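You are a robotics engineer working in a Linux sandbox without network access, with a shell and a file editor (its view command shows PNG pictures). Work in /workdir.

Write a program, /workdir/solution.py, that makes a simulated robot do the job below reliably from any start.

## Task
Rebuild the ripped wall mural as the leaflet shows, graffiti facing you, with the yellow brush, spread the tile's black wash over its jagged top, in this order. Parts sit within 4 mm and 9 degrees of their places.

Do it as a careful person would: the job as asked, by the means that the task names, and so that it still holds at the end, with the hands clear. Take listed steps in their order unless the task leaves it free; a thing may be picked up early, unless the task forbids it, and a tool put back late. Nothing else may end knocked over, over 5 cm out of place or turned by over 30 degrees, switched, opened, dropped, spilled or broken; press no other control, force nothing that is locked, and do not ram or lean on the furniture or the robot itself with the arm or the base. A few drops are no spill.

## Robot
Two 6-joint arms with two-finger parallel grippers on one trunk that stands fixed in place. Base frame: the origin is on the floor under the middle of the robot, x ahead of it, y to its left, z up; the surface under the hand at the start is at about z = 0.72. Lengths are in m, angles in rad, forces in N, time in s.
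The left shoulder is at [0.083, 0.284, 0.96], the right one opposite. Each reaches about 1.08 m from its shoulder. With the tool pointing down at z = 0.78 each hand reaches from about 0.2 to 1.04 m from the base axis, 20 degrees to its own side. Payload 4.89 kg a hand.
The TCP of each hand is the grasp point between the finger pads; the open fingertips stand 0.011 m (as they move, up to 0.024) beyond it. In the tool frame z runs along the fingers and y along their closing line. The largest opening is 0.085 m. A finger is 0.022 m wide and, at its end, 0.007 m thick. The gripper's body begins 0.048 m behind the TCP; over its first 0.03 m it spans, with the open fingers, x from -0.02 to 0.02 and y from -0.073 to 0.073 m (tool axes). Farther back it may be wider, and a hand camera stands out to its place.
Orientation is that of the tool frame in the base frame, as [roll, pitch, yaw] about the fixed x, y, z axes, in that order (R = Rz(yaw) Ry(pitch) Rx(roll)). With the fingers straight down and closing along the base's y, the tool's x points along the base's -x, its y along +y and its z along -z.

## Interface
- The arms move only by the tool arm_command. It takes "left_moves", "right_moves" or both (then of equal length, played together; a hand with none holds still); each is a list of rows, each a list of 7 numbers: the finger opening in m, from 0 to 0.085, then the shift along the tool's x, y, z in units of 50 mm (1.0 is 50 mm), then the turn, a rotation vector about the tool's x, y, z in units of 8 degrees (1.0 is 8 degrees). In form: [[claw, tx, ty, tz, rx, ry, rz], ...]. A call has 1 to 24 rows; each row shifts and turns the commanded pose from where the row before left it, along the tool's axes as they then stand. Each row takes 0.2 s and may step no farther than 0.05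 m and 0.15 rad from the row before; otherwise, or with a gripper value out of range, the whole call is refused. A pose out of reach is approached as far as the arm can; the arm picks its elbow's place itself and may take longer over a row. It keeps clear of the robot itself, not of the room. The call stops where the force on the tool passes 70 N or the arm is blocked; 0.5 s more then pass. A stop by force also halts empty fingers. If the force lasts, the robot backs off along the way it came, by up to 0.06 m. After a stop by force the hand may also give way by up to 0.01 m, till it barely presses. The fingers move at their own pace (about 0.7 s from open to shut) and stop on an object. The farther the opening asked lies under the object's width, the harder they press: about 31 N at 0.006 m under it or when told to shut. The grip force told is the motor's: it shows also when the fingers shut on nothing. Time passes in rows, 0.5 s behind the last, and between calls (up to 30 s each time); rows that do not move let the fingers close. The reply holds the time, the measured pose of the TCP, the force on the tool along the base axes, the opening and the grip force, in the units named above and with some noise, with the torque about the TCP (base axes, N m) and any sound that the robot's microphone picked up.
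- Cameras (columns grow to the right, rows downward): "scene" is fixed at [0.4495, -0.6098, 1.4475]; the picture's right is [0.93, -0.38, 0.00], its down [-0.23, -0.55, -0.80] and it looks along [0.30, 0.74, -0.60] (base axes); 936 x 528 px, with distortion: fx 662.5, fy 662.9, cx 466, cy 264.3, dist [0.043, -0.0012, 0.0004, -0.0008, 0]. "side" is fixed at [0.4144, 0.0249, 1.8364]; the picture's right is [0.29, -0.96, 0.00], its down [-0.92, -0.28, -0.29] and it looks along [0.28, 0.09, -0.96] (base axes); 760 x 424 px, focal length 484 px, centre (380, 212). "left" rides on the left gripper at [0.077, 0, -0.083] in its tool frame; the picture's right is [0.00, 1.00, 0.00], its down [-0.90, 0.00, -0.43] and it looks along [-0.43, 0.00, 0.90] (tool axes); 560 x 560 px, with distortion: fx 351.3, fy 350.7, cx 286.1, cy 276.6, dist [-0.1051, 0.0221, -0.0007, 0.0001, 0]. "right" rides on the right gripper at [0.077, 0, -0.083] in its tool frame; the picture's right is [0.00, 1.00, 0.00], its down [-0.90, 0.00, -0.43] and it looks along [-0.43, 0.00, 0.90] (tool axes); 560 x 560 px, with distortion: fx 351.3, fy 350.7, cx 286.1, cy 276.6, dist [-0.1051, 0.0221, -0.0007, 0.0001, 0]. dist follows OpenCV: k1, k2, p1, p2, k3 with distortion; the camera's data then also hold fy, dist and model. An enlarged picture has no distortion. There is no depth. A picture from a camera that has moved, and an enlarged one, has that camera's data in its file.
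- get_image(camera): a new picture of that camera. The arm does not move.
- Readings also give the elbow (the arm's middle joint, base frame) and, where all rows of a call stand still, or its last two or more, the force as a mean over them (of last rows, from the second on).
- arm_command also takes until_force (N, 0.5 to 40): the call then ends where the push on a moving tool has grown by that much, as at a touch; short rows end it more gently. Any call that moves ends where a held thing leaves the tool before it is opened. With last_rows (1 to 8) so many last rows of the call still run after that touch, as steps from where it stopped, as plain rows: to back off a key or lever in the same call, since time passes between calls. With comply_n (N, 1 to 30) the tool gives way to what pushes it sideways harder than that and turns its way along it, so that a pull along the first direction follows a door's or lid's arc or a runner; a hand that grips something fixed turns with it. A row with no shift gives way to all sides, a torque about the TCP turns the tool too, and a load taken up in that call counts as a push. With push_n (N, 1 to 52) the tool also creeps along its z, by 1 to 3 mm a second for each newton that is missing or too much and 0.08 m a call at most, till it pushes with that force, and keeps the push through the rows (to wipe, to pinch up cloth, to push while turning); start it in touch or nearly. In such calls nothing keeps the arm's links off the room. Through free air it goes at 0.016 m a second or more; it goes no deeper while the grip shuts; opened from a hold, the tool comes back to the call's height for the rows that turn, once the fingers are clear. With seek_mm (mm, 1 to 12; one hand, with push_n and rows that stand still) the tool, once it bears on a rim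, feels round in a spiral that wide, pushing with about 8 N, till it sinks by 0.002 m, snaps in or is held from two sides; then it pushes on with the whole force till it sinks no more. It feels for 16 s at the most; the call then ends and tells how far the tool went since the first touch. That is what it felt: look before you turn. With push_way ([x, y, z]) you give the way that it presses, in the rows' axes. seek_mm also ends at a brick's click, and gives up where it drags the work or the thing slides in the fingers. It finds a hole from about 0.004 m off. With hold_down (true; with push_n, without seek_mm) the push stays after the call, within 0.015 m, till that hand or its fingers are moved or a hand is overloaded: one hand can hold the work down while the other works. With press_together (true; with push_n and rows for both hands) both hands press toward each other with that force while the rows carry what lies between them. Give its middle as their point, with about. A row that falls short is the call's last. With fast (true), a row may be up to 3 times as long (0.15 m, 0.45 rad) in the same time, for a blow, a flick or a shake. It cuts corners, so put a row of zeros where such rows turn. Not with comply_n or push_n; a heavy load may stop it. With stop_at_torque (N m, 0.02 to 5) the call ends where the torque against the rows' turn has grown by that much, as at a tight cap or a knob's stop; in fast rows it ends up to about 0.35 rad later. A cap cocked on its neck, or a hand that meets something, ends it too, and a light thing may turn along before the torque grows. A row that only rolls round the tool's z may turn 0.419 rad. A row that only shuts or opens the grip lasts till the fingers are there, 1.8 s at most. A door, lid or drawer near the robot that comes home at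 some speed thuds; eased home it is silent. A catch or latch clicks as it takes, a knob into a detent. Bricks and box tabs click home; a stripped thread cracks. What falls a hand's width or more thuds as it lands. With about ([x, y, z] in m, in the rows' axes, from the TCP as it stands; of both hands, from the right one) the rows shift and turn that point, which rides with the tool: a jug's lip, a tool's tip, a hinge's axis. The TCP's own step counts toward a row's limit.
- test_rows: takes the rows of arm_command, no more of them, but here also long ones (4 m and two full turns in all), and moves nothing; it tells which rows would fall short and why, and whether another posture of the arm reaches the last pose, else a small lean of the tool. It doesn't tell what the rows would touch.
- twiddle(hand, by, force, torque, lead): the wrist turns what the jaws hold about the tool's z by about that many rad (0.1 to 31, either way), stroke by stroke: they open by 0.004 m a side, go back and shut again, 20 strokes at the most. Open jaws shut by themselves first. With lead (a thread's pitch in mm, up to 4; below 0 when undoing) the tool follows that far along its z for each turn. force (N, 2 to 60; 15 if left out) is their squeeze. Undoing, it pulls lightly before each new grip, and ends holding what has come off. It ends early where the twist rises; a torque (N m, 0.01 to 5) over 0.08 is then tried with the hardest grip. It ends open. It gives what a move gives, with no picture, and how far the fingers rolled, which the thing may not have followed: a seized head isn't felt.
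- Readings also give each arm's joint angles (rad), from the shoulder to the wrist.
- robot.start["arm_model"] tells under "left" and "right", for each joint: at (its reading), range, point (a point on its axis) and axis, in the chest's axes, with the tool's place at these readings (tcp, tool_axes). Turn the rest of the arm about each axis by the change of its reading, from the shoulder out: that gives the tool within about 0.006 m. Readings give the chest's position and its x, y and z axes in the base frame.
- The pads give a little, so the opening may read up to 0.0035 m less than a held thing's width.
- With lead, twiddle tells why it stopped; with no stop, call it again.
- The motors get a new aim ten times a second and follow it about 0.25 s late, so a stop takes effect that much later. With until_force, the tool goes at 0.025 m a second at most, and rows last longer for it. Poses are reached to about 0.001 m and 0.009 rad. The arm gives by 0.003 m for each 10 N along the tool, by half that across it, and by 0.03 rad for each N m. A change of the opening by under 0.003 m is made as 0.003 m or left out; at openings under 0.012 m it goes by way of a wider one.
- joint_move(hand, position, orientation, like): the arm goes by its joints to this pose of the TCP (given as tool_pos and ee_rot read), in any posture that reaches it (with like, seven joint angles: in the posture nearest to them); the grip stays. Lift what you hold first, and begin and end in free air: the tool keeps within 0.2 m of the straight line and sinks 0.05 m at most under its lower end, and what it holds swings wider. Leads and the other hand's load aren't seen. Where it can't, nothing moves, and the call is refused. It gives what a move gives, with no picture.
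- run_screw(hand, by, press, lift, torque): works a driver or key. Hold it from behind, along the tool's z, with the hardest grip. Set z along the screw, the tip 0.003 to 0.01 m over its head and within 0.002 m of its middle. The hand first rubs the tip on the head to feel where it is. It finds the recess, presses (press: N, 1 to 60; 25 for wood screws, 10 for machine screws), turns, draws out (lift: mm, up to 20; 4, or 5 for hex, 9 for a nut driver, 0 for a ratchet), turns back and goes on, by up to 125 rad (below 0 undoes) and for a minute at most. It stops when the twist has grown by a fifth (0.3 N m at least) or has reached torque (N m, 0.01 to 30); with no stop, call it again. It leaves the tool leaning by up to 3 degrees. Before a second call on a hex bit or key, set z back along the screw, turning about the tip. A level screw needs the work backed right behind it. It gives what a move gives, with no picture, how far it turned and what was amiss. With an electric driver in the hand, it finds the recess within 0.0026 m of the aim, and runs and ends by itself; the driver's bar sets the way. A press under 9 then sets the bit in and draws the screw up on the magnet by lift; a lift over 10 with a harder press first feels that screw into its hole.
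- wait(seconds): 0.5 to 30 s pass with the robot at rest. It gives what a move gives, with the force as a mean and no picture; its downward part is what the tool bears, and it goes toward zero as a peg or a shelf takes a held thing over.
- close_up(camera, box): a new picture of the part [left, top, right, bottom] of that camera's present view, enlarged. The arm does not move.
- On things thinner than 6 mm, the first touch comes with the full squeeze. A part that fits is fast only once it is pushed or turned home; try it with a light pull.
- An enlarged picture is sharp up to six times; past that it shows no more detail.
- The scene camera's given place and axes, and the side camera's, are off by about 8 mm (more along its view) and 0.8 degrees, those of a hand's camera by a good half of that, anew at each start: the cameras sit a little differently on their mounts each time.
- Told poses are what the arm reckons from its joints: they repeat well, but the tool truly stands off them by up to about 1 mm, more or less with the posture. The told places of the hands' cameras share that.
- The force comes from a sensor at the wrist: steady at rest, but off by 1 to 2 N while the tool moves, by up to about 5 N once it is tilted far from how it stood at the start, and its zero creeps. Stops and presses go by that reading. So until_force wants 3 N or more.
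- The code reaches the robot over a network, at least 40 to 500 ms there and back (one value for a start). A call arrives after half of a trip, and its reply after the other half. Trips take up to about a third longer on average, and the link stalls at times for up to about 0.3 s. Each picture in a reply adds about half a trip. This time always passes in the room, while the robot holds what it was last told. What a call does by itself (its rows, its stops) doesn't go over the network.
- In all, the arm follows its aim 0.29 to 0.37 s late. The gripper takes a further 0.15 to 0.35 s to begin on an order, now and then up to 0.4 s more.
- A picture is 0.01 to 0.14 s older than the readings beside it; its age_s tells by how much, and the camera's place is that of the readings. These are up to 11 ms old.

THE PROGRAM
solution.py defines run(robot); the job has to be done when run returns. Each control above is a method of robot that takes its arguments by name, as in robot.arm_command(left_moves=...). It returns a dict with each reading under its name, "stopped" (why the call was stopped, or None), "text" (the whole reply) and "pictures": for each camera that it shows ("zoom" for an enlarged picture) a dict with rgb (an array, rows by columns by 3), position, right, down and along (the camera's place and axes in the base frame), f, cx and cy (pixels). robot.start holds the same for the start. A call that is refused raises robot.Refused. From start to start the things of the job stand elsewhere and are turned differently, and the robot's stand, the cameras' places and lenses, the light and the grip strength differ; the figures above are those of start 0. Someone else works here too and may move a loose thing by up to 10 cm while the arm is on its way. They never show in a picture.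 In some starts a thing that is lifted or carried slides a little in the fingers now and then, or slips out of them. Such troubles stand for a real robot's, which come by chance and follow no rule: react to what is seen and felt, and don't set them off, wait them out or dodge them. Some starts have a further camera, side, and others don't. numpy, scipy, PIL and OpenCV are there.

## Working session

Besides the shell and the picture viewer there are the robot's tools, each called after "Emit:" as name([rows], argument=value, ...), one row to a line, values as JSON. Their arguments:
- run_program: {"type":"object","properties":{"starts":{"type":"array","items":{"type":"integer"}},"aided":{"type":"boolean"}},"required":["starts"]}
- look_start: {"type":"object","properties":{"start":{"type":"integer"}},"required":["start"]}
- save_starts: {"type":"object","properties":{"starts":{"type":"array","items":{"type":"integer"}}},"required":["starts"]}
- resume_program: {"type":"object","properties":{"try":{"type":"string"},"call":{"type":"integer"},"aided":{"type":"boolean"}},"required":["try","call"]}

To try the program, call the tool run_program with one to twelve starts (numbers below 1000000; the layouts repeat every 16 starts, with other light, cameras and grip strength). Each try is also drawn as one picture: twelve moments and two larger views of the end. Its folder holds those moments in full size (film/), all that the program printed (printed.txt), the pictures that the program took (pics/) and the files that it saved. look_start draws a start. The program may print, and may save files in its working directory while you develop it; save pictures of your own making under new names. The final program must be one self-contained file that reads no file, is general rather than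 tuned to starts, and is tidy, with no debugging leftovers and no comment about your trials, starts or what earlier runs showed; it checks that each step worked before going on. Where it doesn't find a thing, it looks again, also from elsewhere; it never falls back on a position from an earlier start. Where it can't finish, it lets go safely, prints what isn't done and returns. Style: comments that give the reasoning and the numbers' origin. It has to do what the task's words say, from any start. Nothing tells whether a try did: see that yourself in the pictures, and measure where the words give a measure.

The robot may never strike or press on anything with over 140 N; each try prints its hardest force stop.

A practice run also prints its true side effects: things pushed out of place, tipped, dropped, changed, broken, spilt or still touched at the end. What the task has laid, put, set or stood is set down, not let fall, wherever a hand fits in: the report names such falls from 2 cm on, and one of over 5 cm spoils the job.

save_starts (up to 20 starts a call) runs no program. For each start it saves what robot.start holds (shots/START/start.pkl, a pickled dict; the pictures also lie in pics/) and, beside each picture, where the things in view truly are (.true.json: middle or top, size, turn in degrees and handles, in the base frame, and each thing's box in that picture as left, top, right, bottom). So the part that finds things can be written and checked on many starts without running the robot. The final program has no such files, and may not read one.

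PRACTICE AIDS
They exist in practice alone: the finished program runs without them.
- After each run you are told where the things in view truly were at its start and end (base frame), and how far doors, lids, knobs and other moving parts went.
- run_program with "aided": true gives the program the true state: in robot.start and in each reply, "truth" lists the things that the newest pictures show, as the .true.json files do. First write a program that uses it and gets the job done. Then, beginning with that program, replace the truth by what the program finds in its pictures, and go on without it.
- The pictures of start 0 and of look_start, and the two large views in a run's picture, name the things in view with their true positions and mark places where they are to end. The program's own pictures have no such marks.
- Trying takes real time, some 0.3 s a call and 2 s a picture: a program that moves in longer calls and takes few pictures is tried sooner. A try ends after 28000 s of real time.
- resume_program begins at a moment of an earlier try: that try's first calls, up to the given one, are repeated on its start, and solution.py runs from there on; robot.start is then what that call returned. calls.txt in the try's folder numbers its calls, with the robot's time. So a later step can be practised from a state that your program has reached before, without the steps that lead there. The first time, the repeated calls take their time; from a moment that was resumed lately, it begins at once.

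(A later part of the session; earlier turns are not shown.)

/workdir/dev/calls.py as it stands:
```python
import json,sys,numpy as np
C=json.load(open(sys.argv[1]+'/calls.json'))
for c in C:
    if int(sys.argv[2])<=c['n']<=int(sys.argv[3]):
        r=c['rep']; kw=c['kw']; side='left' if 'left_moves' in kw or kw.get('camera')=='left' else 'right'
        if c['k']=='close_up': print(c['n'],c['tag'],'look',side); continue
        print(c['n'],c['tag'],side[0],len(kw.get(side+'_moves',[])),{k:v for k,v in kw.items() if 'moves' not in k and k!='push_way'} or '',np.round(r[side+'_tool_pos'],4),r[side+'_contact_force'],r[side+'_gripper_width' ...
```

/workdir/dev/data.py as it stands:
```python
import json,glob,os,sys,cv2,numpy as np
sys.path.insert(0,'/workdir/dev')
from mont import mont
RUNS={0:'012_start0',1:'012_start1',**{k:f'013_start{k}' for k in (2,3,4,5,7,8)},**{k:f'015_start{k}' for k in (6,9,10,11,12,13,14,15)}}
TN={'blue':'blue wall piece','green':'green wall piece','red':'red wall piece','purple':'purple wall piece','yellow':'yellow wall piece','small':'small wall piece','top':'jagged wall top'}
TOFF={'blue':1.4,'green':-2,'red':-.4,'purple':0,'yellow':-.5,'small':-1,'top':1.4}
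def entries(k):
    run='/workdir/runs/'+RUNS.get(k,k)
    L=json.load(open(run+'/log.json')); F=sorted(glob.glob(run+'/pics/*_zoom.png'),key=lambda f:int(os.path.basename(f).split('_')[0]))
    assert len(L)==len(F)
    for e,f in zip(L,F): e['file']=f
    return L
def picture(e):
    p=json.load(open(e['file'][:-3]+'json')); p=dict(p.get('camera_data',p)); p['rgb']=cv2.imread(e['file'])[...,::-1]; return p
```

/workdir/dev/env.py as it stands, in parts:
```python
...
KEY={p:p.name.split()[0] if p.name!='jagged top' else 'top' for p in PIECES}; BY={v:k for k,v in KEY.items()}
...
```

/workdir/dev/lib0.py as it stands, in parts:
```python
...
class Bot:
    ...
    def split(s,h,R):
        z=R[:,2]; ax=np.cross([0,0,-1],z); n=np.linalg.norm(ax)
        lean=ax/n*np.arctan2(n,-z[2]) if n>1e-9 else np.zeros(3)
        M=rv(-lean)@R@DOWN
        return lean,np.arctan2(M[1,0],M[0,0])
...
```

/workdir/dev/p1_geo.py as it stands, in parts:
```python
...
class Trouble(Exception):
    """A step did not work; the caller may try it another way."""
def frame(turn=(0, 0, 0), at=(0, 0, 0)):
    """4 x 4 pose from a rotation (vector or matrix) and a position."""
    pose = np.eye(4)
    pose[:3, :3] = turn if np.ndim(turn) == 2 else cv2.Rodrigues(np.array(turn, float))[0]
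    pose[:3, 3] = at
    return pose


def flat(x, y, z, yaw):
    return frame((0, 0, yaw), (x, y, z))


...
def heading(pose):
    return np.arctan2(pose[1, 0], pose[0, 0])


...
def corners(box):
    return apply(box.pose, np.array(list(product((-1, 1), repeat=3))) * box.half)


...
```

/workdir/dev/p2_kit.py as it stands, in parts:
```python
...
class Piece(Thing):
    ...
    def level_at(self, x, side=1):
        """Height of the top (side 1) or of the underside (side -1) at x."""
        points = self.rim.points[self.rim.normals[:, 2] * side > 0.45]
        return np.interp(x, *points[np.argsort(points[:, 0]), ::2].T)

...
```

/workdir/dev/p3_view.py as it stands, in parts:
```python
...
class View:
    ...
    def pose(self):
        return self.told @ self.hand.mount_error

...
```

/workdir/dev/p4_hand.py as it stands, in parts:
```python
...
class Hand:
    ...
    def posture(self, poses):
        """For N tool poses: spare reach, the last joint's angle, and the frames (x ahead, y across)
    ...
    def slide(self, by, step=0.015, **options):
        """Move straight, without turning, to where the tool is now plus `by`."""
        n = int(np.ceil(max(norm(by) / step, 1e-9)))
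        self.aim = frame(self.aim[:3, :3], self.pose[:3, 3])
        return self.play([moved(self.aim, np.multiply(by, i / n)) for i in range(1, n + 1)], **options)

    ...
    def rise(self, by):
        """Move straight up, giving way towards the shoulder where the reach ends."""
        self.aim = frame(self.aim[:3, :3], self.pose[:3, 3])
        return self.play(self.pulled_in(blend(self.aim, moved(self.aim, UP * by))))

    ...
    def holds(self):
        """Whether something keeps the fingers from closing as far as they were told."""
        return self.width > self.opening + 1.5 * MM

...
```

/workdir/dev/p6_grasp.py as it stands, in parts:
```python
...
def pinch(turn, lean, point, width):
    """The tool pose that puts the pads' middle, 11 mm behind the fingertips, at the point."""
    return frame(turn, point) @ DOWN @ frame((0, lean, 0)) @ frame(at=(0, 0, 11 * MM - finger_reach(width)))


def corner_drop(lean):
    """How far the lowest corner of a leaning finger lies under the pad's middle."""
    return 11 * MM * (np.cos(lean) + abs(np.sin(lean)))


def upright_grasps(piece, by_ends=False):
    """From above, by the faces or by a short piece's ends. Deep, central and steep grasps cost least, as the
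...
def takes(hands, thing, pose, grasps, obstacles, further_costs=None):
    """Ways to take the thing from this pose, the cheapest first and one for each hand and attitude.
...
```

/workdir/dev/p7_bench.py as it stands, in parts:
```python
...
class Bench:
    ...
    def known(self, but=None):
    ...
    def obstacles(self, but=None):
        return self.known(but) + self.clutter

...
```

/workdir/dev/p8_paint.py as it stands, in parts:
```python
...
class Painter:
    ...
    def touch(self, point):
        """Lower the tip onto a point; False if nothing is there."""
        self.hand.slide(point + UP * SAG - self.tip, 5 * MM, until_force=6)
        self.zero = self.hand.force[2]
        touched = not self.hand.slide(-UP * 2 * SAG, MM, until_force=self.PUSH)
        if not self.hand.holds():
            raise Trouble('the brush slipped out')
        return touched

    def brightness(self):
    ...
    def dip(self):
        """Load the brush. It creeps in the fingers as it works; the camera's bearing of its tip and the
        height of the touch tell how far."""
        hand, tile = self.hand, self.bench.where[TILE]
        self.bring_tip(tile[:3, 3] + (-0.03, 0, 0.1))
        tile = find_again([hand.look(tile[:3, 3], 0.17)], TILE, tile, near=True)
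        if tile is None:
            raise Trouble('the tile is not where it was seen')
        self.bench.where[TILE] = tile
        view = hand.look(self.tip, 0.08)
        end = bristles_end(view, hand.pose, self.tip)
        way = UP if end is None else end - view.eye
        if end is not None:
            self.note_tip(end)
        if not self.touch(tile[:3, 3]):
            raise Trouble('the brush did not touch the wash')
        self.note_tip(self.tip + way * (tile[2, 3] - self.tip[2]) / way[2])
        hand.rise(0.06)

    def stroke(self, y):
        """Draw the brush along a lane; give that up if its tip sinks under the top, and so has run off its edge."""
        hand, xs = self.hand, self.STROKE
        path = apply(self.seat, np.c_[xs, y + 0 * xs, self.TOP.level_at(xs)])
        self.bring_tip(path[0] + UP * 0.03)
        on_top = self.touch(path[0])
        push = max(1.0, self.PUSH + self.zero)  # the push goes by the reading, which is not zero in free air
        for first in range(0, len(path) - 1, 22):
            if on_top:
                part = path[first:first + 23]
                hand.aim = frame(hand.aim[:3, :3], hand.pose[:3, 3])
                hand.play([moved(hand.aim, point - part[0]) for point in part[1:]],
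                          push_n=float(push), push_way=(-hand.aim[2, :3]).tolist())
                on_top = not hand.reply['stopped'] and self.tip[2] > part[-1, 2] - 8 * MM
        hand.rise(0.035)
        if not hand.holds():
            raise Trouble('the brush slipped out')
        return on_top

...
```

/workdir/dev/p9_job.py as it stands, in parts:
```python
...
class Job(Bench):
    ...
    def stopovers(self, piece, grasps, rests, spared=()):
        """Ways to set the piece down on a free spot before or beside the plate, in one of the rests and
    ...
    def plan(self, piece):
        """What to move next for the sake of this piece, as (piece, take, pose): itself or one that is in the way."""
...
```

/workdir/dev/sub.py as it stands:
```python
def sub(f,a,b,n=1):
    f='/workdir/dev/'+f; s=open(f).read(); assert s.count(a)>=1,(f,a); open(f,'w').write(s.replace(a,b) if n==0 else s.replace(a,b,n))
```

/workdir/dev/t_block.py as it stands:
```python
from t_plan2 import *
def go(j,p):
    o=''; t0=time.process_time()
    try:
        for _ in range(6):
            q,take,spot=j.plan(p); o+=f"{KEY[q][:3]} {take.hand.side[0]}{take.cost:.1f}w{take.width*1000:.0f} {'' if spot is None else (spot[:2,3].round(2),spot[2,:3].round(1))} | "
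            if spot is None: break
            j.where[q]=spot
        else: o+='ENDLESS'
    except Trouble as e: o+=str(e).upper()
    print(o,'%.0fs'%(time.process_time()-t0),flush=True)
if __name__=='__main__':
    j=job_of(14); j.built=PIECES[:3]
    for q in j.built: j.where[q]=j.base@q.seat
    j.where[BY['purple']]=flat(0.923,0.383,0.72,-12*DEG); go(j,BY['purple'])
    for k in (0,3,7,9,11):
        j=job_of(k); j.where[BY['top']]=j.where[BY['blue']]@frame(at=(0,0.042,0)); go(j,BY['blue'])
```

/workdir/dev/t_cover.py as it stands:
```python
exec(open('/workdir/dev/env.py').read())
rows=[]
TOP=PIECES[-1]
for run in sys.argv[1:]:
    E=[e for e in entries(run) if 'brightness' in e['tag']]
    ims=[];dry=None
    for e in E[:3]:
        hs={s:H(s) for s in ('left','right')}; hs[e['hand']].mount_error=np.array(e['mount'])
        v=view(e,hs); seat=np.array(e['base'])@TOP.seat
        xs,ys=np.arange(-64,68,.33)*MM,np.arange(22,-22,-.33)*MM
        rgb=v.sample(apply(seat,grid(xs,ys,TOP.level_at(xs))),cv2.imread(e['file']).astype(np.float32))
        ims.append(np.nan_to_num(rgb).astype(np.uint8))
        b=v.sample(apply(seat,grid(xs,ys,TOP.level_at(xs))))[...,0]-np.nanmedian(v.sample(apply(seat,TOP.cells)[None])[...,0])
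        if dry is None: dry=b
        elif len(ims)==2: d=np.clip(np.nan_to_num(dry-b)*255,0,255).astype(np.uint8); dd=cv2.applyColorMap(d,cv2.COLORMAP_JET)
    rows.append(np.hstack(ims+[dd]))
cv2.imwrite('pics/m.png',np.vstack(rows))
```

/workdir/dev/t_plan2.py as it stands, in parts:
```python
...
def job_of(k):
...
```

Emit:
run_program(starts=[13,14,15], aided=true)

```text
start 13: the program ran to its end; ended at 1165 s after 406 calls; force stops 0; side effects: none; picture: runs/022_start13/film.png
truly, at the start (base frame, m): blue wall piece middle [0.86, -0.188, 0.743], turned -60.0 degrees; green wall piece middle [0.736, 0.241, 0.744], turned -74.0 degrees; red wall piece middle [0.858, 0.014, 0.741], turned 51.0 degrees; purple wall piece middle [0.834, 0.307, 0.741], turned 8.0 degrees; yellow wall piece middle [0.992, 0.394, 0.741], turned 12.0 degrees; small wall piece middle [0.783, -0.206, 0.736], turned -10.0 degrees; jagged wall top middle [0.624, 0.258, 0.748], turned -46.0 degrees; yellow brush middle [0.624, 0.051, 0.744], turned -99.0 degrees; wash tile middle [0.6, -0.25, 0.724], turned -87.0 degrees; mould plate middle [0.66, -0.392, 0.75], turned -90.0 degrees; brush rest middle [0.625, 0.061, 0.732], turned -99.0 degrees
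truly, at the end (base frame, m): blue wall piece middle [0.771, 0.06, 0.763], turned -90.0 degrees; green wall piece middle [0.771, -0.021, 0.764], turned -90.0 degrees; red wall piece middle [0.771, 0.083, 0.799], turned -90.0 degrees; purple wall piece middle [0.77, -0.043, 0.799], turned -90.0 degrees; yellow wall piece middle [0.77, 0.02, 0.799], turned -90.0 degrees; small wall piece middle [0.77, -0.041, 0.836], turned -89.0 degrees; jagged wall top middle [0.771, 0.039, 0.848], turned 90.0 degrees; yellow brush middle [0.625, 0.05, 0.744], turned -100.0 degrees; mould plate middle [0.66, -0.48, 0.75], turned -90.0 degrees; mould plate middle [0.66, -0.524, 0.75], turned -90.0 degrees; mould plate middle [0.66, -0.436, 0.75], turned -90.0 degrees; mould plate middle [0.66, -0.568, 0.75], turned -90.0 degrees; mould plate middle [0.66, -0.392, 0.75], turned -90.0 degrees; plate holder middle [0.66, -0.48, 0.727], turned -90.0 degrees
28|71s cal True [0.7702 0.0203] -90.1 [[-2.7, -2.9, -2.9], [-1.2, -1.7, 3.5]] 25 cpu 1
64|159s survey 36 cpu 13 174 blue[-0.1 0.7 0.0|0.3] green[-0.2 0.7 0.0|-0.4] red[-0.1 -0.1 0.0|0.4] purple[0.9 0.0 0.0|-0.0] yellow[-0.4 -0.8 0.0|-0.5] small[0.8 1.0 0.0|-0.0] jagged[0.1 -1.2 0.0|-0.4] tile[-0.9 0.9 4.0|90.2] brush[0.9 0.3 0.0|-0.6]
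83|206s blue l c1.7 lean30 hover [1.6 1.8 0.0|0.0] n6 mount n7 | h 2 [1.1 -0.7 0.0|-0.1]
103|257s green r c1.6 lean40 hover [-1.1 0.4 0.0|-0.3] n6 mount n8 | h 1 [-1.3 -0.8 0.0|-0.1]
122|303s red l c0.4 lean-0 hover [-0.3 -0.8 0.0|0.2] n6 mount n7 | h 1 [0.3 0.3 0.0|-0.1]
140|344s purple l c0.0 lean-0 hover [0.7 0.4 0.0|0.2] n5 mount n7 | h 0 [-0.3 0.1 0.0|-0.1]
159|389s yellow l c0.9 lean-10 hover [0.1 0.5 0.0|-0.4] n5 mount n8 | h 2 [-0.8 0.2 0.0|-0.1]
178|431s small r c0.6 lean-0 hover [0.5 0.8 0.0|0.0] n6 mount n7 | h 0 [0.7 0.1 0.0|-0.1]
198|478s jagged l c0.0 lean-0 hover [-0.0 -1.7 0.0|-0.5] n6 mount n8 | h 2 [0.1 -0.7 0.0|-0.1]
208|500s cover None
tip [59.7 64.5] tip [57.6 61.9] tip [54.  60.6] 255|662s cover 0.932
tip [53.7 60.8] tip [53.6 60.2] tip [53.2 58. ] 302|821s cover 0.944
tip [52.7 58.1] tip [53.1 57.1] tip [52.2 56.4] 349|981s cover 0.941
tip [52.4 55.8] tip [52.1 53.6] tip [51.1 54.3] 396|1140s cover 0.935
405|1160s brush [0.6 1.1 0.0|-0.1]
The mural is rebuilt and its top is washed.
406|1164s end

start 14: the program ran to its end; ended at 999 s after 413 calls; force stops 0; side effects: none; picture: runs/022_start14/film.png
truly, at the start (base frame, m): blue wall piece middle [0.926, 0.098, 0.743], turned -94.0 degrees; green wall piece middle [0.699, 0.369, 0.744], turned -82.0 degrees; red wall piece middle [0.6, 0.158, 0.741], turned -140.0 degrees; purple wall piece middle [0.915, 0.391, 0.741], turned -1.0 degrees; yellow wall piece middle [0.986, 0.51, 0.741], turned -75.0 degrees; small wall piece middle [0.792, 0.014, 0.736], turned 19.0 degrees; jagged wall top middle [0.942, 0.287, 0.748], turned 89.0 degrees; yellow brush middle [0.702, 0.165, 0.744], turned -61.0 degrees; wash tile middle [0.65, -0.05, 0.724], turned -87.0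 degrees; mould plate middle [0.71, -0.192, 0.75], turned -90.0 degrees; mould plate middle [0.71, -0.236, 0.75], turned -90.0 degrees; brush rest middle [0.697, 0.174, 0.732], turned -61.0 degrees; mould plate middle [0.71, -0.28, 0.75], turned -90.0 degrees; plate holder middle [0.71, -0.28, 0.727], turned -90.0 degrees
truly, at the end (base frame, m): blue wall piece middle [0.821, 0.26, 0.763], turned -90.0 degrees; green wall piece middle [0.82, 0.18, 0.764], turned -90.0 degrees; red wall piece middle [0.821, 0.284, 0.799], turned -90.0 degrees; purple wall piece middle [0.82, 0.157, 0.799], turned -90.0 degrees; yellow wall piece middle [0.82, 0.22, 0.799], turned -90.0 degrees; small wall piece middle [0.821, 0.158, 0.836], turned -90.0 degrees; jagged wall top middle [0.821, 0.239, 0.848], turned 90.0 degrees; yellow brush middle [0.703, 0.162, 0.744], turned -62.0 degrees
29|78s cal True [0.8208 0.22  ] -90.15 [[-1.0, -2.7, 11.2], [-1.7, -1.1, -0.7]] 26 cpu 1
61|141s survey 32 cpu 13 191 blue[0.8 0.2 0.0|0.1] green[0.5 1.2 0.0|0.0] red[-0.4 0.7 0.0|-1.2] purple[0.6 -1.0 0.0|-0.5] yellow[0.8 -0.5 0.0|-0.6] small[0.5 -1.6 0.0|-0.8] jagged[0.8 0.1 0.0|0.3] tile[0.7 1.1 4.0|90.0] brush[1.2 1.0 0.0|-0.3]
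80|188s blue l c1.6 lean40 hover [0.1 1.5 0.0|-0.4] n6 mount n7 | h 2 [1.4 -0.1 0.0|-0.2]
the green piece is not where it was seen; looking again
106|238s survey 22 cpu 2 156 green[-0.1 1.5 0.0|0.1] red[-0.9 0.4 0.0|-0.8] purple[2.0 -1.0 0.0|-0.4] yellow[1.0 1.2 0.0|-0.6] small[0.6 -1.5 0.0|-1.0] jagged[0.6 1.0 0.0|0.2] tile[0.5 1.3 4.0|90.1] brush[1.6 1.0 0.0|-0.3]
126|286s green l c1.7 lean30 hover [-2.0 0.9 0.0|-0.3] n6 mount n8 | h 2 [0.0 0.7 0.0|-0.2]
150|335s red l c0.0 lean-0 hover [-1.3 0.7 0.0|-0.7] n5 mount n13 | h 1 [0.6 -0.1 0.0|-0.2]
168|374s purple l c1.8 lean-0 hover [0.7 0.3 0.0|-0.3] n5 mount n7 | h 1 [0.0 0.6 0.0|-0.2]
no hand gets at the yellow piece; looking again
191|412s survey 22 cpu 1 160 yellow[0.5 -0.5 0.0|-0.5] small[0.9 -1.2 0.0|-0.8] jagged[0.8 0.3 0.0|0.4] tile[0.1 0.7 4.0|90.1] brush[1.4 0.6 0.0|-0.0]
191|412s yellow l c2.3 lean40 FERRY [0.77 0.5 ] w34
225|486s yellow l c0.0 lean-0 hover [-1.2 0.9 0.0|-0.4] n5 mount n7 | h 2 [0.5 0.8 0.0|-0.2]
   STOP 234 ['build:small'] stopped in row 5 (left hand): the held thing left the tool; the commanded pose is now the measured one
the small piece is not in the fingers any more; looking again
261|558s survey 25 cpu 8 158 small[0.7 -1.6 0.0|-0.6] jagged[0.7 0.3 0.0|0.5] tile[0.5 1.0 4.0|90.1] brush[0.9 0.6 0.0|-0.1]
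280|599s small l c0.6 lean-0 hover [2.4 -0.4 0.0|-0.6] n5 mount n8 | h 2 [0.0 -0.4 0.0|-0.2]
299|638s jagged l c0.0 lean-0 hover [-1.2 0.5 0.0|0.1] n6 mount n7 | h 2 [0.4 -0.2 0.0|-0.2]
309|659s cover None
tip [58.1 63.6] tip [57.6 63.8] tip [57.9 63.5] 356|816s cover 0.959
tip [57.7 63.3] tip [58.5 62.3] tip [58.9 61.4] 403|972s cover 0.966
412|993s brush tilt 27 d [-2.  1.  0.]
The mural is rebuilt and its top is washed.
413|998s end

start 15: the program ran to its end; ended at 1066 s after 391 calls; force stops 0; side effects: none; picture: runs/022_start15/film.png
truly, at the start (base frame, m): blue wall piece middle [0.873, -0.088, 0.743], turned 35.0 degrees; green wall piece middle [0.809, 0.356, 0.744], turned -114.0 degrees; red wall piece middle [0.778, -0.181, 0.741], turned -131.0 degrees; purple wall piece middle [1.033, 0.316, 0.741], turned -42.0 degrees; yellow wall piece middle [0.696, 0.168, 0.741], turned -84.0 degrees; small wall piece middle [0.78, -0.088, 0.736], turned 74.0 degrees; jagged wall top middle [0.663, 0.275, 0.748], turned 23.0 degrees; yellow brush middle [0.629, 0.08, 0.744], turned -93.0 degrees; wash tile middle [0.65, -0.15, 0.724], turned -87.0 degrees; mould plate middle [0.71, -0.292, 0.75], turned -90.0 degrees; mould plate middle [0.71, -0.336, 0.75], turned -90.0 degrees; brush rest middle [0.63, 0.09, 0.732], turned -93.0 degrees; mould plate middle [0.71, -0.38, 0.75], turned -90.0 degrees; plate holder middle [0.71, -0.38, 0.727], turned -90.0 degrees
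truly, at the end (base frame, m): blue wall piece middle [0.82, 0.16, 0.763], turned -90.0 degrees; green wall piece middle [0.821, 0.079, 0.764], turned -90.0 degrees; red wall piece middle [0.821, 0.183, 0.799], turned -90.0 degrees; purple wall piece middle [0.821, 0.057, 0.799], turned -90.0 degrees; yellow wall piece middle [0.82, 0.12, 0.799], turned -90.0 degrees; small wall piece middle [0.819, 0.059, 0.836], turned -90.0 degrees; jagged wall top middle [0.82, 0.139, 0.848], turned 89.0 degrees; yellow brush middle [0.631, 0.077, 0.744], turned -93.0 degrees; mould plate middle [0.71, -0.468, 0.75], turned -90.0 degrees; mould plate middle [0.71, -0.424, 0.75], turned -90.0 degrees
28|78s cal True [0.8198 0.1202] -90.12 [[-1.7, 1.8, 3.4], [3.0, -0.9, 6.4]] 25 cpu 1
62|152s survey 34 cpu 15 186 blue[-0.6 -0.0 0.0|0.6] green[-0.6 -0.2 0.0|-0.2] red[-0.2 -0.1 0.0|0.4] purple[0.2 -0.7 0.0|-0.2] yellow[-0.9 -0.4 0.0|-0.5] small[0.7 0.3 0.0|0.7] jagged[-1.2 -0.6 0.0|-0.2] tile[-0.2 0.7 4.0|90.2] brush[-0.6 0.3 0.0|0.1]
85|216s blue l c1.6 lean40 hover [1.8 0.6 0.0|0.2] n6 mount n11 | h 1 [0.2 -0.1 0.0|-0.1]
   STOP 96 ['build:green', 'mount'] stopped in row 11 (left hand): the held thing left the tool; the commanded pose is now the measured one
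the green piece is not in the fingers any more; looking again
122|300s survey 24 cpu 9 179 greentilt 178 d [ 0. -0.  0.] red[-0.1 -0.1 0.0|0.1] purple[0.6 0.3 0.0|-0.1] yellow[-0.5 0.3 0.0|-0.0] small[0.3 -0.1 0.0|0.0] jagged[-1.4 -0.9 0.0|-0.3] tile[-0.1 0.6 4.0|90.2] brush[-0.6 0.4 0.0|-0.1]
122|300s green l c0.6 lean52 FERRY [0.7  0.02] w34
140|348s green l c0.0 lean-26 FERRY [0.77 0.4 ] w34
176|435s green l c1.8 lean20 hover [-1.7 1.0 0.0|-0.1] n5 mount n8 | h 1 [-1.2 -1.3 0.0|-0.1]
202|496s red r c1.0 lean30 hover [-0.6 -0.3 0.0|0.2] n7 mount n13 | h 1 [0.4 -1.0 0.0|-0.1]
221|546s purple l c0.7 lean20 hover [0.7 1.5 0.0|-0.4] n6 mount n7 | h 1 [-0.2 -1.3 0.0|-0.1]
239|589s yellow l c0.0 lean-0 hover [-1.2 -0.1 0.0|-0.2] n5 mount n7 | h 2 [-0.7 -0.2 -1.0|-0.1]
259|636s small l c0.6 lean-0 hover [1.0 -0.7 0.0|-0.5] n6 mount n8 | h 0 [0.8 0.7 0.0|-0.1]
277|678s jagged l c0.0 lean-0 hover [-1.1 -1.5 0.0|-0.3] n5 mount n7 | h 1 [0.2 -0.1 0.0|-0.1]
287|702s cover None
tip [60.9 63.9] tip [60.4 64. ] tip [60.4 63.3] 334|869s cover 0.951
tip [60.5 62.9] tip [60.2 62.7] tip [58.9 61. ] 381|1038s cover 0.971
390|1061s brush [0.1 0.8 0.0|-0.7]
The mural is rebuilt and its top is washed.
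391|1065s end
```

```bash
cd /workdir && sed -i 's/elif len(ims)==2: d=/else: d=/' dev/t_cover.py && python3 dev/t_cover.py 022_start13 022_start14 022_start15 021_start8 021_start12 020_start4; python3 - <<'E'
import json,glob
for f in sorted(glob.glob('/workdir/runs/0[12][0-9]_*/log.json'))[-14:]:
    L=json.load(open(f)); B=[(e['tag'][-14:],t) for e in L for t in e.get('truth') or [] if t['name']=='yellow brush']
    if B: print(f.split('/')[3],[(a,t['tilt'],t['yaw']) for a,t in B[:1]+B[-5:]])
print(B[-1])
E
```

```text
019_start1 [('find_plate', 1, -72.0), ('paint dip', 88, 162.0), ('paint dip', 88, 162.0), ('int brightness', 88, -174.0), (' measure_brush', 9, -72.0), (' measure_brush', 9, -72.0)]
019_start2 [('find_plate', 1, -53.0), ('paint dip', 88, 168.0), ('paint dip', 88, 168.0), ('int brightness', 88, -173.0), (' measure_brush', 2, -53.0), (' measure_brush', 2, -53.0)]
020_start11 [('find_plate', 1, -99.0), ('paint dip', 85, 178.0), ('paint dip', 85, 178.0), ('int brightness', 85, -177.0), (' measure_brush', 9, -99.0), (' measure_brush', 9, -99.0)]
020_start4 [('find_plate', 1, -120.0), ('paint dip', 89, 162.0), ('paint dip', 89, 162.0), ('int brightness', 88, 180.0), (' measure_brush', 9, -120.0), (' measure_brush', 9, -120.0)]
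020_start5 [('find_plate', 1, -115.0), ('paint dip', 89, 178.0), ('paint dip', 89, 178.0), ('int brightness', 89, 147.0), (' measure_brush', 9, -115.0), (' measure_brush', 9, -115.0)]
020_start8 [('find_plate', 1, -76.0), ('find_plate', 1, -76.0), ('find_plate', 1, -76.0), ('find_plate', 1, -76.0), ('find_plate', 1, -76.0)]
021_start12 [('find_plate', 1, -81.0), ('paint dip', 87, 177.0), ('paint dip', 87, 177.0), ('int brightness', 85, -177.0), (' measure_brush', 9, -81.0), (' measure_brush', 9, -81.0)]
021_start13 [('find_plate', 1, -99.0), ('paint dip', 89, -180.0), ('paint dip', 89, -180.0), ('int brightness', 89, 177.0), (' measure_brush', 9, -100.0), (' measure_brush', 9, -100.0)]
021_start14 [('find_plate', 1, -61.0), ('survey', 1, -61.0), ('survey', 1, -61.0), ('survey', 1, -61.0), ('survey', 1, -61.0), ('survey', 1, -61.0)]
021_start15 [('find_plate', 1, -93.0), ('paint dip', 108, 0.0), ('paint dip', 108, 0.0), ('int brightness', 109, 2.0), (' measure_brush', 9, -93.0), (' measure_brush', 9, -93.0)]
021_start8 [('find_plate', 1, -76.0), ('paint dip', 87, 179.0), ('paint dip', 87, 179.0), ('int brightness', 89, -161.0), (' measure_brush', 9, -76.0), (' measure_brush', 9, -76.0)]
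022_start13 [('find_plate', 1, -99.0), ('paint dip', 91, 10.0), ('paint dip', 91, 9.0), ('int brightness', 89, -173.0), (' measure_brush', 9, -100.0), (' measure_brush', 9, -100.0)]
022_start14 [('find_plate', 1, -61.0), ('paint dip', 91, 21.0), ('paint dip', 91, 21.0), ('int brightness', 92, 12.0), (' measure_brush', 27, -62.0), (' measure_brush', 27, -62.0)]
022_start15 [('find_plate', 1, -93.0), ('paint dip', 92, 3.0), ('paint dip', 92, 3.0), ('int brightness', 92, 2.0), (' measure_brush', 9, -93.0), (' measure_brush', 9, -93.0)]
(' measure_brush', {'name': 'yellow brush', 'centre': [0.631, 0.077, 0.744], 'size': [0.19, 0.016, 0.016], 'yaw': -93.0, 'tilt': 9, 'foot_top_z': [0.733, 0.755]})
```

View /workdir/pics/m.png

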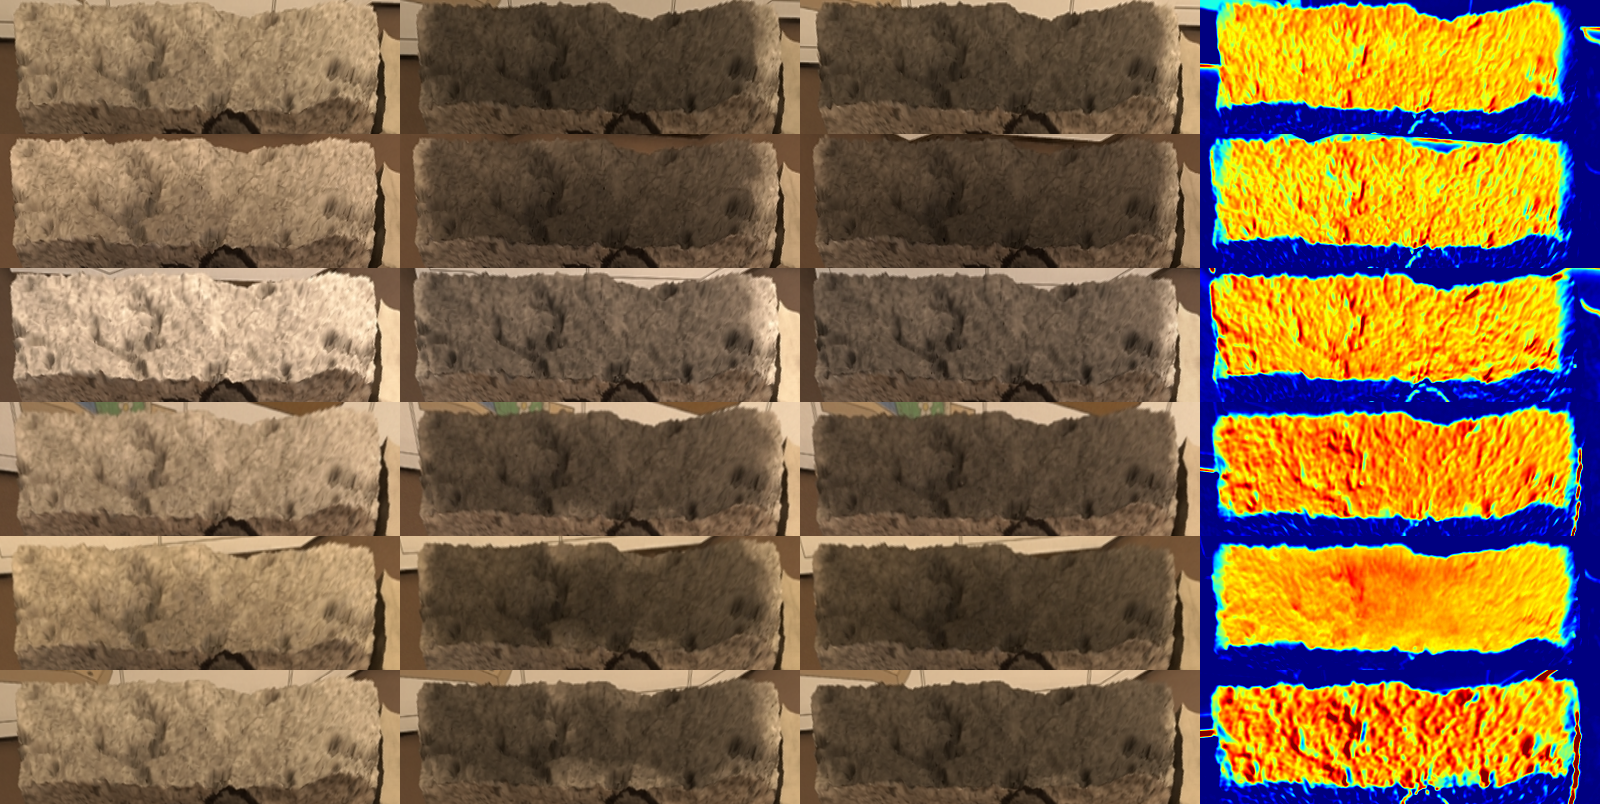

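```bash
cd /workdir && python3 dev/calls.py runs/022_start15 294 335 | cut -c1-130 | grep stroke; python3 dev/calls.py runs/021_start8 242 262 | cut -c1-130 | grep stroke;  python3 dev/calls.py runs/022_start14 403 410 | cut -c1-150
cat > dev/t_y14.py <<'E'
from t_block import *
j=job_of(14); j.built=PIECES[:4]
for q in j.built: j.where[q]=j.base@q.seat
p=BY['yellow']; pose=j.where[p]
for t in j.takes(p,pose,upright_grasps(p)): print(t.hand.side,round(t.cost,2),(pose@t.tool)[:3,2].round(2),t.tool[:3,3].round(3),t.opening,t.lift.round(3),t.hand.posture((pose@t.tool)[None])[0].round(3))
go(j,p)
for b in j.clutter:
    c=corners(b)
    if c[:,1].max()>0.4 and c[:,0].max()>0.9: print(c.min(0).round(3),c.max(0).round(3))
E
python3 dev/t_y14.py
```

```text
294 paint stroke l 18  [0.8061 0.1958 0.9906] [0.5, -0.8, -1.2] 0.0135 20.1 
295 paint stroke l 4 {'until_force': 6} [0.8084 0.1955 0.9719] [-0.1, -0.9, -1.6] 0.0135 20.5 
296 paint stroke l 24 {'until_force': 3.0} [0.8079 0.1963 0.9608] [0.8, -0.3, -0.2] 0.0135 20.5 stopped in row 15 (left hand): the
297 paint stroke l 22 {'push_n': 1.4} [0.8081 0.1745 0.9626] [0.0, 2.2, 1.8] 0.0135 20.6 
298 paint stroke l 22 {'push_n': 1.4} [0.8086 0.1519 0.96  ] [0.0, 0.3, 1.1] 0.0135 20.7 
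299 paint stroke l 22 {'push_n': 1.4} [0.8079 0.1298 0.9581] [0.2, 0.0, -1.1] 0.0135 21.0 
300 paint stroke l 22 {'push_n': 1.4} [0.8086 0.1082 0.9572] [-0.3, 1.1, 1.8] 0.0135 21.0 
301 paint stroke l 22 {'push_n': 1.4} [0.8083 0.0859 0.95  ] [0.7, -0.3, -1.3] 0.0135 20.7 
302 paint stroke l 2  [0.8083 0.0857 0.985 ] [0.3, -0.5, -1.7] 0.0135 20.7 
309 paint stroke l 18  [0.7961 0.1963 0.9901] [-0.1, -0.5, -1.7] 0.0135 20.9 
310 paint stroke l 4 {'until_force': 6} [0.7984 0.195  0.9714] [0.3, -0.6, -1.3] 0.0135 20.3 
311 paint stroke l 24 {'until_force': 3.0} [0.7977 0.1952 0.9602] [0.4, -0.5, -0.6] 0.0135 20.6 stopped in row 15 (left hand): the
312 paint stroke l 22 {'push_n': 1.7} [0.7976 0.1738 0.9621] [-0.1, 1.4, 1.1] 0.0135 20.5 
313 paint stroke l 22 {'push_n': 1.7} [0.7977 0.1513 0.9594] [0.0, 0.8, 1.0] 0.0135 21.1 
314 paint stroke l 22 {'push_n': 1.7} [0.7976 0.1294 0.9579] [0.3, 1.2, 1.1] 0.0135 20.7 
315 paint stroke l 22 {'push_n': 1.7} [0.7979 0.1078 0.9568] [0.2, 0.8, 1.1] 0.0135 20.9 
316 paint stroke l 22 {'push_n': 1.7} [0.7977 0.0849 0.949 ] [0.0, -0.2, -1.1] 0.0135 20.2 
317 paint stroke l 2  [0.7982 0.0854 0.9838] [0.3, -0.5, -2.1] 0.0135 20.6 
324 paint stroke l 18  [0.8154 0.1974 0.9901] [0.1, -0.5, -1.5] 0.0135 20.6 
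325 paint stroke l 4 {'until_force': 6} [0.8185 0.1952 0.9712] [-0.1, -0.6, -1.8] 0.0135 20.9 
326 paint stroke l 24 {'until_force': 3.0} [0.8187 0.1954 0.9601] [0.7, -0.4, -0.5] 0.0135 20.7 stopped in row 15 (left hand): the
327 paint stroke l 22 {'push_n': 1.2} [0.819  0.1741 0.9619] [-0.2, 2.0, 1.7] 0.0135 20.7 
328 paint stroke l 22 {'push_n': 1.2} [0.8187 0.1517 0.9592] [-0.1, 0.5, 1.1] 0.0135 20.8 
329 paint stroke l 22 {'push_n': 1.2} [0.819  0.1297 0.9575] [-0.1, 0.9, 1.2] 0.0135 20.2 
330 paint stroke l 22 {'push_n': 1.2} [0.8187 0.1081 0.9564] [-0.3, 1.4, 1.1] 0.0135 20.9 
331 paint stroke l 22 {'push_n': 1.2} [0.8193 0.0855 0.95  ] [0.1, -0.3, -1.5] 0.0135 20.2 
332 paint stroke l 2  [0.8192 0.0857 0.9847] [0.2, -0.4, -1.7] 0.0135 21.0 
243 paint stroke l 15  [0.8144 0.0364 0.9743] [-0.6, 0.9, -2.8] 0.0135 15.2 
244 paint stroke l 4 {'until_force': 6} [0.8142 0.035  0.9566] [-0.2, 1.2, -3.1] 0.0135 14.6 
245 paint stroke l 24 {'until_force': 3.0} [0.8143 0.0345 0.9468] [-0.5, 0.0, -2.7] 0.0135 14.7 stopped in row 14 (left hand): the
246 paint stroke l 11 {'push_n': 1.0} [0.8145 0.0544 0.9527] [-0.2, -4.8, 1.7] 0.0149 18.1 
247 paint stroke l 11 {'push_n': 1.0} [0.8142 0.0781 0.9551] [0.4, -2.9, 2.1] 0.0135 15.5 
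248 paint stroke l 11 {'push_n': 1.0} [0.814  0.1001 0.9568] [-0.2, -2.4, 1.9] 0.0135 15.2 
249 paint stroke l 11 {'push_n': 1.0} [0.8134 0.1206 0.9602] [0.5, -4.9, 2.5] 0.0139 16.0 
250 paint stroke l 11 {'push_n': 1.0} [0.8135 0.1444 0.9579] [-0.9, -1.8, 0.0] 0.0135 15.2 
251 paint stroke l 2  [0.814  0.1449 0.9909] [-0.7, 0.9, -3.9] 0.0135 15.7 
252 paint stroke l 8  [0.8044 0.0356 0.9744] [-0.5, 0.7, -3.0] 0.0135 14.7 
253 paint stroke l 4 {'until_force': 6} [0.8043 0.0361 0.9566] [-0.9, 0.9, -3.3] 0.0135 15.0 
254 paint stroke l 24 {'until_force': 3.0} [0.8047 0.0356 0.9451] [0.2, 1.5, -2.0] 0.0135 15.0 stopped in row 15 (left hand): the 
255 paint stroke l 11 {'push_n': 1.0} [0.8048 0.0545 0.9518] [-0.3, -6.6, 2.4] 0.0155 18.4 
256 paint stroke l 11 {'push_n': 1.0} [0.8049 0.0788 0.9549] [-0.3, -2.5, 0.9] 0.0135 14.6 
257 paint stroke l 11 {'push_n': 1.0} [0.8049 0.1005 0.9567] [-0.2, -1.7, 2.5] 0.0135 15.2 
258 paint stroke l 11 {'push_n': 1.0} [0.8042 0.1217 0.9601] [-0.6, -4.1, 3.7] 0.0139 16.0 
259 paint stroke l 11 {'push_n': 1.0} [0.8043 0.145  0.9575] [-0.6, -1.1, -0.2] 0.0135 15.2 
260 paint stroke l 2  [0.8049 0.1459 0.9912] [-0.7, 0.6, -4.0] 0.0135 15.6 
261 paint stroke l 8  [0.824  0.035  0.9746] [-0.6, 1.1, -2.8] 0.0135 14.2 
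262 paint stroke l 4 {'until_force': 6} [0.8242 0.0363 0.9568] [-0.5, 0.9, -3.1] 0.0135 15.1 
403 paint brightness look left
404 paint set_down l 23  [0.7117 0.1551 0.8251] [-3.3, 2.4, 1.4] 0.0136 19.4 
405 paint set_down l 12 {'until_force': 6} [0.7118 0.1553 0.7698] [-3.7, 1.8, 1.5] 0.0136 20.0 
406 paint set_down l 16 {'until_force': 4} [0.7118 0.1554 0.7585] [-3.4, 1.8, 2.0] 0.0136 20.0 stopped in row 10 (left hand): the force on the tool ch
407 paint set_down l 1  [0.7119 0.1554 0.7587] [-3.6, 2.2, 1.2] 0.0315 0.1 
408 paint set_down l 5  [0.7096 0.1535 0.825 ] [-3.4, 1.8, 1.0] 0.0315 0.0 
409 paint measure_brush l 11  [0.6325 0.2026 0.9605] [-1.0, 0.3, -0.6] 0.0315 0.0 
410 paint measure_brush look left
left 1.57 [ 0.17 -0.62 -0.77] [-0.002  0.     0.037] 0.052000000000000005 [0.   0.   0.07] [0.008]
left 2.91 [ 0.17 -0.62 -0.77] [-0.002  0.     0.037] 0.052000000000000005 [0.   0.   0.07] [0.008]
yel l1.6w34 (array([0.77, 0.5 ]), array([0., 0., 1.])) | yel l0.0w34  |  2s
[0.   0.83 0.  ] [2.   1.03 2.  ]
[1.015 0.395 0.661] [1.29  0.405 0.987]
[1.07  0.395 0.72 ] [1.185 0.405 0.795]
[1.015 0.405 0.661] [1.29  0.415 0.987]
[1.07  0.405 0.72 ] [1.185 0.415 0.795]
[1.015 0.415 0.661] [1.29  0.425 0.987]
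[1.07  0.415 0.72 ] [1.185 0.425 0.795]
[1.015 0.425 0.661] [1.29  0.435 0.987]
[1.07  0.425 0.72 ] [1.185 0.435 0.795]
[1.065 0.435 0.72 ] [1.095 0.445 0.795]
[1.115 0.435 0.72 ] [1.135 0.445 0.795]
[1.155 0.725 0.661] [1.43  0.735 0.987]
[1.185 0.725 0.72 ] [1.21  0.735 0.795]
[1.095 0.735 0.661] [1.37  0.745 0.987]
[1.15  0.735 0.72 ] [1.185 0.745 0.795]
[1.035 0.745 0.661] [1.31  0.755 0.987]
[1.09  0.745 0.72 ] [1.185 0.755 0.795]
[0.975 0.755 0.661] [1.25  0.765 0.987]
[1.03  0.755 0.72 ] [1.185 0.765 0.795]
[0.925 0.765 0.661] [1.2   0.775 0.987]
[0.98  0.765 0.72 ] [1.185 0.775 0.795]
[0.915 0.775 0.661] [1.19  0.785 0.987]
[0.97  0.775 0.72 ] [1.185 0.785 0.795]
[0.915 0.785 0.661] [1.19  0.795 0.987]
[0.97  0.785 0.72 ] [1.185 0.795 0.795]
[0.871 0.795 0.661] [1.146 0.805 0.987]
[0.845 0.795 0.72 ] [1.185 0.805 0.795]
[0.871 0.805 0.661] [1.146 0.815 0.987]
[0.845 0.805 0.72 ] [1.185 0.815 0.795]
[0.871 0.815 0.661] [1.146 0.825 0.987]
[0.845 0.815 0.72 ] [1.185 0.825 0.795]
```

```bash
cd /workdir/dev && python3 - <<'E'
from sub import sub
sub('p8_paint.py','''        hand.rise(0.035)
        if not hand.holds():''','''        if on_top:
            self.touch(path[-1] + (path[-1] - path[-2]))  # going downhill the tuft trails, and leaves the end bare
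        hand.rise(0.035)
        if not hand.holds():''')
sub('p8_paint.py','''        """Lower the tip onto a point; False if nothing is there."""
        self.hand.slide(point + UP * SAG - self.tip, 5 * MM, until_force=6)
        self.zero = self.hand.force[2]
        touched = not self.hand.slide(-UP * 2 * SAG, MM, until_force=self.PUSH)
        if not self.hand.holds():
            raise Trouble('the brush slipped out')
        return touched
''','''        """Lower the tip onto a point. Returns whether something is there, and the upward force read in free air."""
        self.hand.slide(point + UP * SAG - self.tip, 5 * MM, until_force=6)
        zero = self.hand.force[2]
        touched = not self.hand.slide(-UP * 2 * SAG, MM, until_force=self.PUSH)
        if not self.hand.holds():
            raise Trouble('the brush slipped out')
        return touched, zero
''')
sub('p8_paint.py',"if not self.touch(tile[:3, 3]):","if not self.touch(tile[:3, 3])[0]:")
sub('p8_paint.py',"on_top = self.touch(path[0])","on_top, zero = self.touch(path[0])")
sub('p8_paint.py',"self.PUSH + self.zero","self.PUSH + zero")
E
cd /workdir; cat > dev/t_mc2.py <<'E'
from t_plan2 import *
seed=int(sys.argv[1]); rng=np.random.default_rng(seed); bad=0; n=0; others=0
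for k in map(int,sys.argv[2:]):
    j=job_of(k); W0=dict(j.where)
    far=[q for q in PIECES if norm(W0[q][:2,3]-(0.083,0.284*np.sign(W0[q][1,3])))>0.8]
    for q0 in far:
        for rep in range(8):
            i=rng.integers(7); p=PIECES[i]
            j.where=dict(W0); j.built=PIECES[:i]; j.where.pop(q0)
            for q in j.built: j.where[q]=j.base@q.seat
            for _ in range(100):
                pose=flat(*(W0[q0][:2,3]+rng.uniform(-.025,.025,2)),TABLE,rng.uniform(0,2*np.pi))
                if j.gap(p,pose,j.obstacles(p))>0.02: break
            else: continue
            j.where[p]=pose; o=''; n+=1; t0=time.process_time()
            try:
                for _ in range(5):
                    q,take,spot=j.plan(p); o+=f"{KEY[q][:3]}{take.hand.side[0]}{take.cost:.1f}w{take.width*1000:.0f} "
                    others+=q is not p
                    if spot is None: break
                    j.where[q]=spot
                else: raise Trouble('endless')
            except Trouble as e:
                bad+=1; print('BAD',k,KEY[p],pose[:2,3].round(3),round(heading(pose)/DEG),'base',j.base[:2,3].round(2),o,e,'gap known %.0f clutter %.0f'%(j.gap(p,pose,j.known(p))*1000,j.gap(p,pose,j.clutter)*1000),'free takes',len(takes(j.hands,p,pose,upright_grasps(p),[])),flush=True)
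print(bad,'of',n,'others',others)
E
(timeout 550 python3 dev/t_mc2.py 1 0 1 2 3 4 5 6 7 > /tmp/mc1.txt & timeout 550 python3 dev/t_mc2.py 2 8 9 10 11 12 13 14 15 > /tmp/mc2.txt; wait); cat /tmp/mc1.txt /tmp/mc2.txt
```

```text
BAD 0 green [ 0.989 -0.199] 161 base [0.82 0.07]  no hand gets at the green piece gap known 30 clutter 24 free takes 8
BAD 4 small [ 0.918 -0.04 ] 108 base [0.82 0.02]  no hand gets at the small piece gap known 30 clutter 25 free takes 6
2 of 112 others 0
BAD 13 green [0.996 0.418] 106 base [0.77 0.02]  no hand gets at the green piece gap known 30 clutter 30 free takes 6
BAD 13 yellow [0.979 0.38 ] 85 base [0.77 0.02]  no hand gets at the yellow piece gap known 30 clutter 25 free takes 0
BAD 15 blue [1.051 0.33 ] -142 base [0.82 0.12]  no hand gets at the blue piece gap known 30 clutter 30 free takes 6
3 of 112 others 0
```

```bash
cd /workdir; cat > dev/t_bad.py <<'E'
from t_block import *
import env
cases=[(0,'green',0.989,-0.199,161),(4,'small',0.918,-0.04,108),(13,'green',0.996,0.418,106),(13,'yellow',0.979,0.38,85),(15,'blue',1.051,0.33,-142),(14,'yellow',1.037,0.51,-83),(14,'yellow',1.084,0.508,-69)]
def grasps(piece,leans,tilts):
    xs = np.arange(-36, 37, 6) * MM if piece.long else (0,); found=[]
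    for x, depth in product(xs, np.arange(-2, 15, 2) * MM):
        z = piece.level_at(x + np.linspace(-11, 11, 5) * MM).mean() - depth
        for side, lean,tilt in product(np.array([0, 180]) * DEG, leans* DEG,tilts*DEG):
            if z - corner_drop(lean) > 3 * MM:
                cost = max(lean, -2 * lean) / (30 * DEG) + abs(x) / (25 * MM) + (14 * MM - depth) / (10 * MM)+abs(tilt)*10
                found.append((pinch((frame((tilt,0,0))@frame((0, 0, side)))[:3,:3], lean, (x, 0, z), THICK), cost))
    return Grasps(*map(np.array, zip(*found)), THICK)
for k,name,x,y,yaw in cases:
    j=job_of(k); p=BY[name]; i=PIECES.index(p); j.built=PIECES[:i]
    for q in PIECES:
        if q in j.built: j.where[q]=j.base@q.seat
        elif norm(j.where[q][:2,3]-(x,y))<0.07: j.where.pop(q)
    j.where[p]=pose=flat(x,y,TABLE,yaw*DEG); out=[]
    for leans,tilts in ((np.arange(-40,41,10),np.array([0])),(np.arange(-40,61,10),np.array([0])),(np.arange(-40,61,10),np.array([-8,8]))):
        g=grasps(p,leans,tilts); T=j.takes(p,pose,g)
        out.append((len(takes(j.hands,p,pose,g,j.known(p))),len(T),round(float(T[0].cost),1) if T else None,next(j.stopovers(p,g,p.rests[:1]),None) is not None))
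    print(k,name,out)
    print('    leaflet feet',sorted({(round(float(b.pose[1,3]),2),round(float(corners(b)[0,0]),3)) for b in j.clutter if abs(b.pose[0,2])>0.3 and abs(b.pose[1,3]-y)<0.1})[::2])
E
python3 dev/t_bad.py
```

```text
0 green [(8, 0, None, False), (10, 1, 6.6, True), (22, 9, 7.0, True)]
    leaflet feet [(-0.15, 1.155), (-0.13, 0.915), (-0.12, 0.915), (-0.11, 0.915)]
4 small [(0, 0, None, False), (0, 0, None, False), (9, 9, 3.7, True)]
    leaflet feet [(-0.14, 1.115), (-0.12, 0.975), (-0.1, 0.975), (-0.08, 0.965), (-0.06, 0.965), (-0.04, 0.965), (-0.02, 0.965), (0.0, 0.965), (0.02, 0.965), (0.04, 0.955)]
13 green [(8, 0, None, False), (10, 0, None, False), (14, 8, 1.4, True)]
    leaflet feet []
13 yellow [(0, 0, None, False), (0, 0, None, False), (20, 12, 1.4, True)]
    leaflet feet [(0.28, 0.925)]
15 blue [(6, 0, None, False), (6, 0, None, False), (13, 9, 2.6, True)]
    leaflet feet [(0.23, 0.985), (0.25, 1.065), (0.27, 1.135), (0.29, 1.125), (0.31, 1.145), (0.33, 1.165)]
14 yellow [(0, 0, None, False), (0, 0, None, False), (0, 0, None, False)]
    leaflet feet [(0.41, 1.015), (0.43, 1.015)]
14 yellow [(0, 0, None, False), (0, 0, None, False), (0, 0, None, False)]
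    leaflet feet [(0.41, 1.015), (0.43, 1.015)]
```

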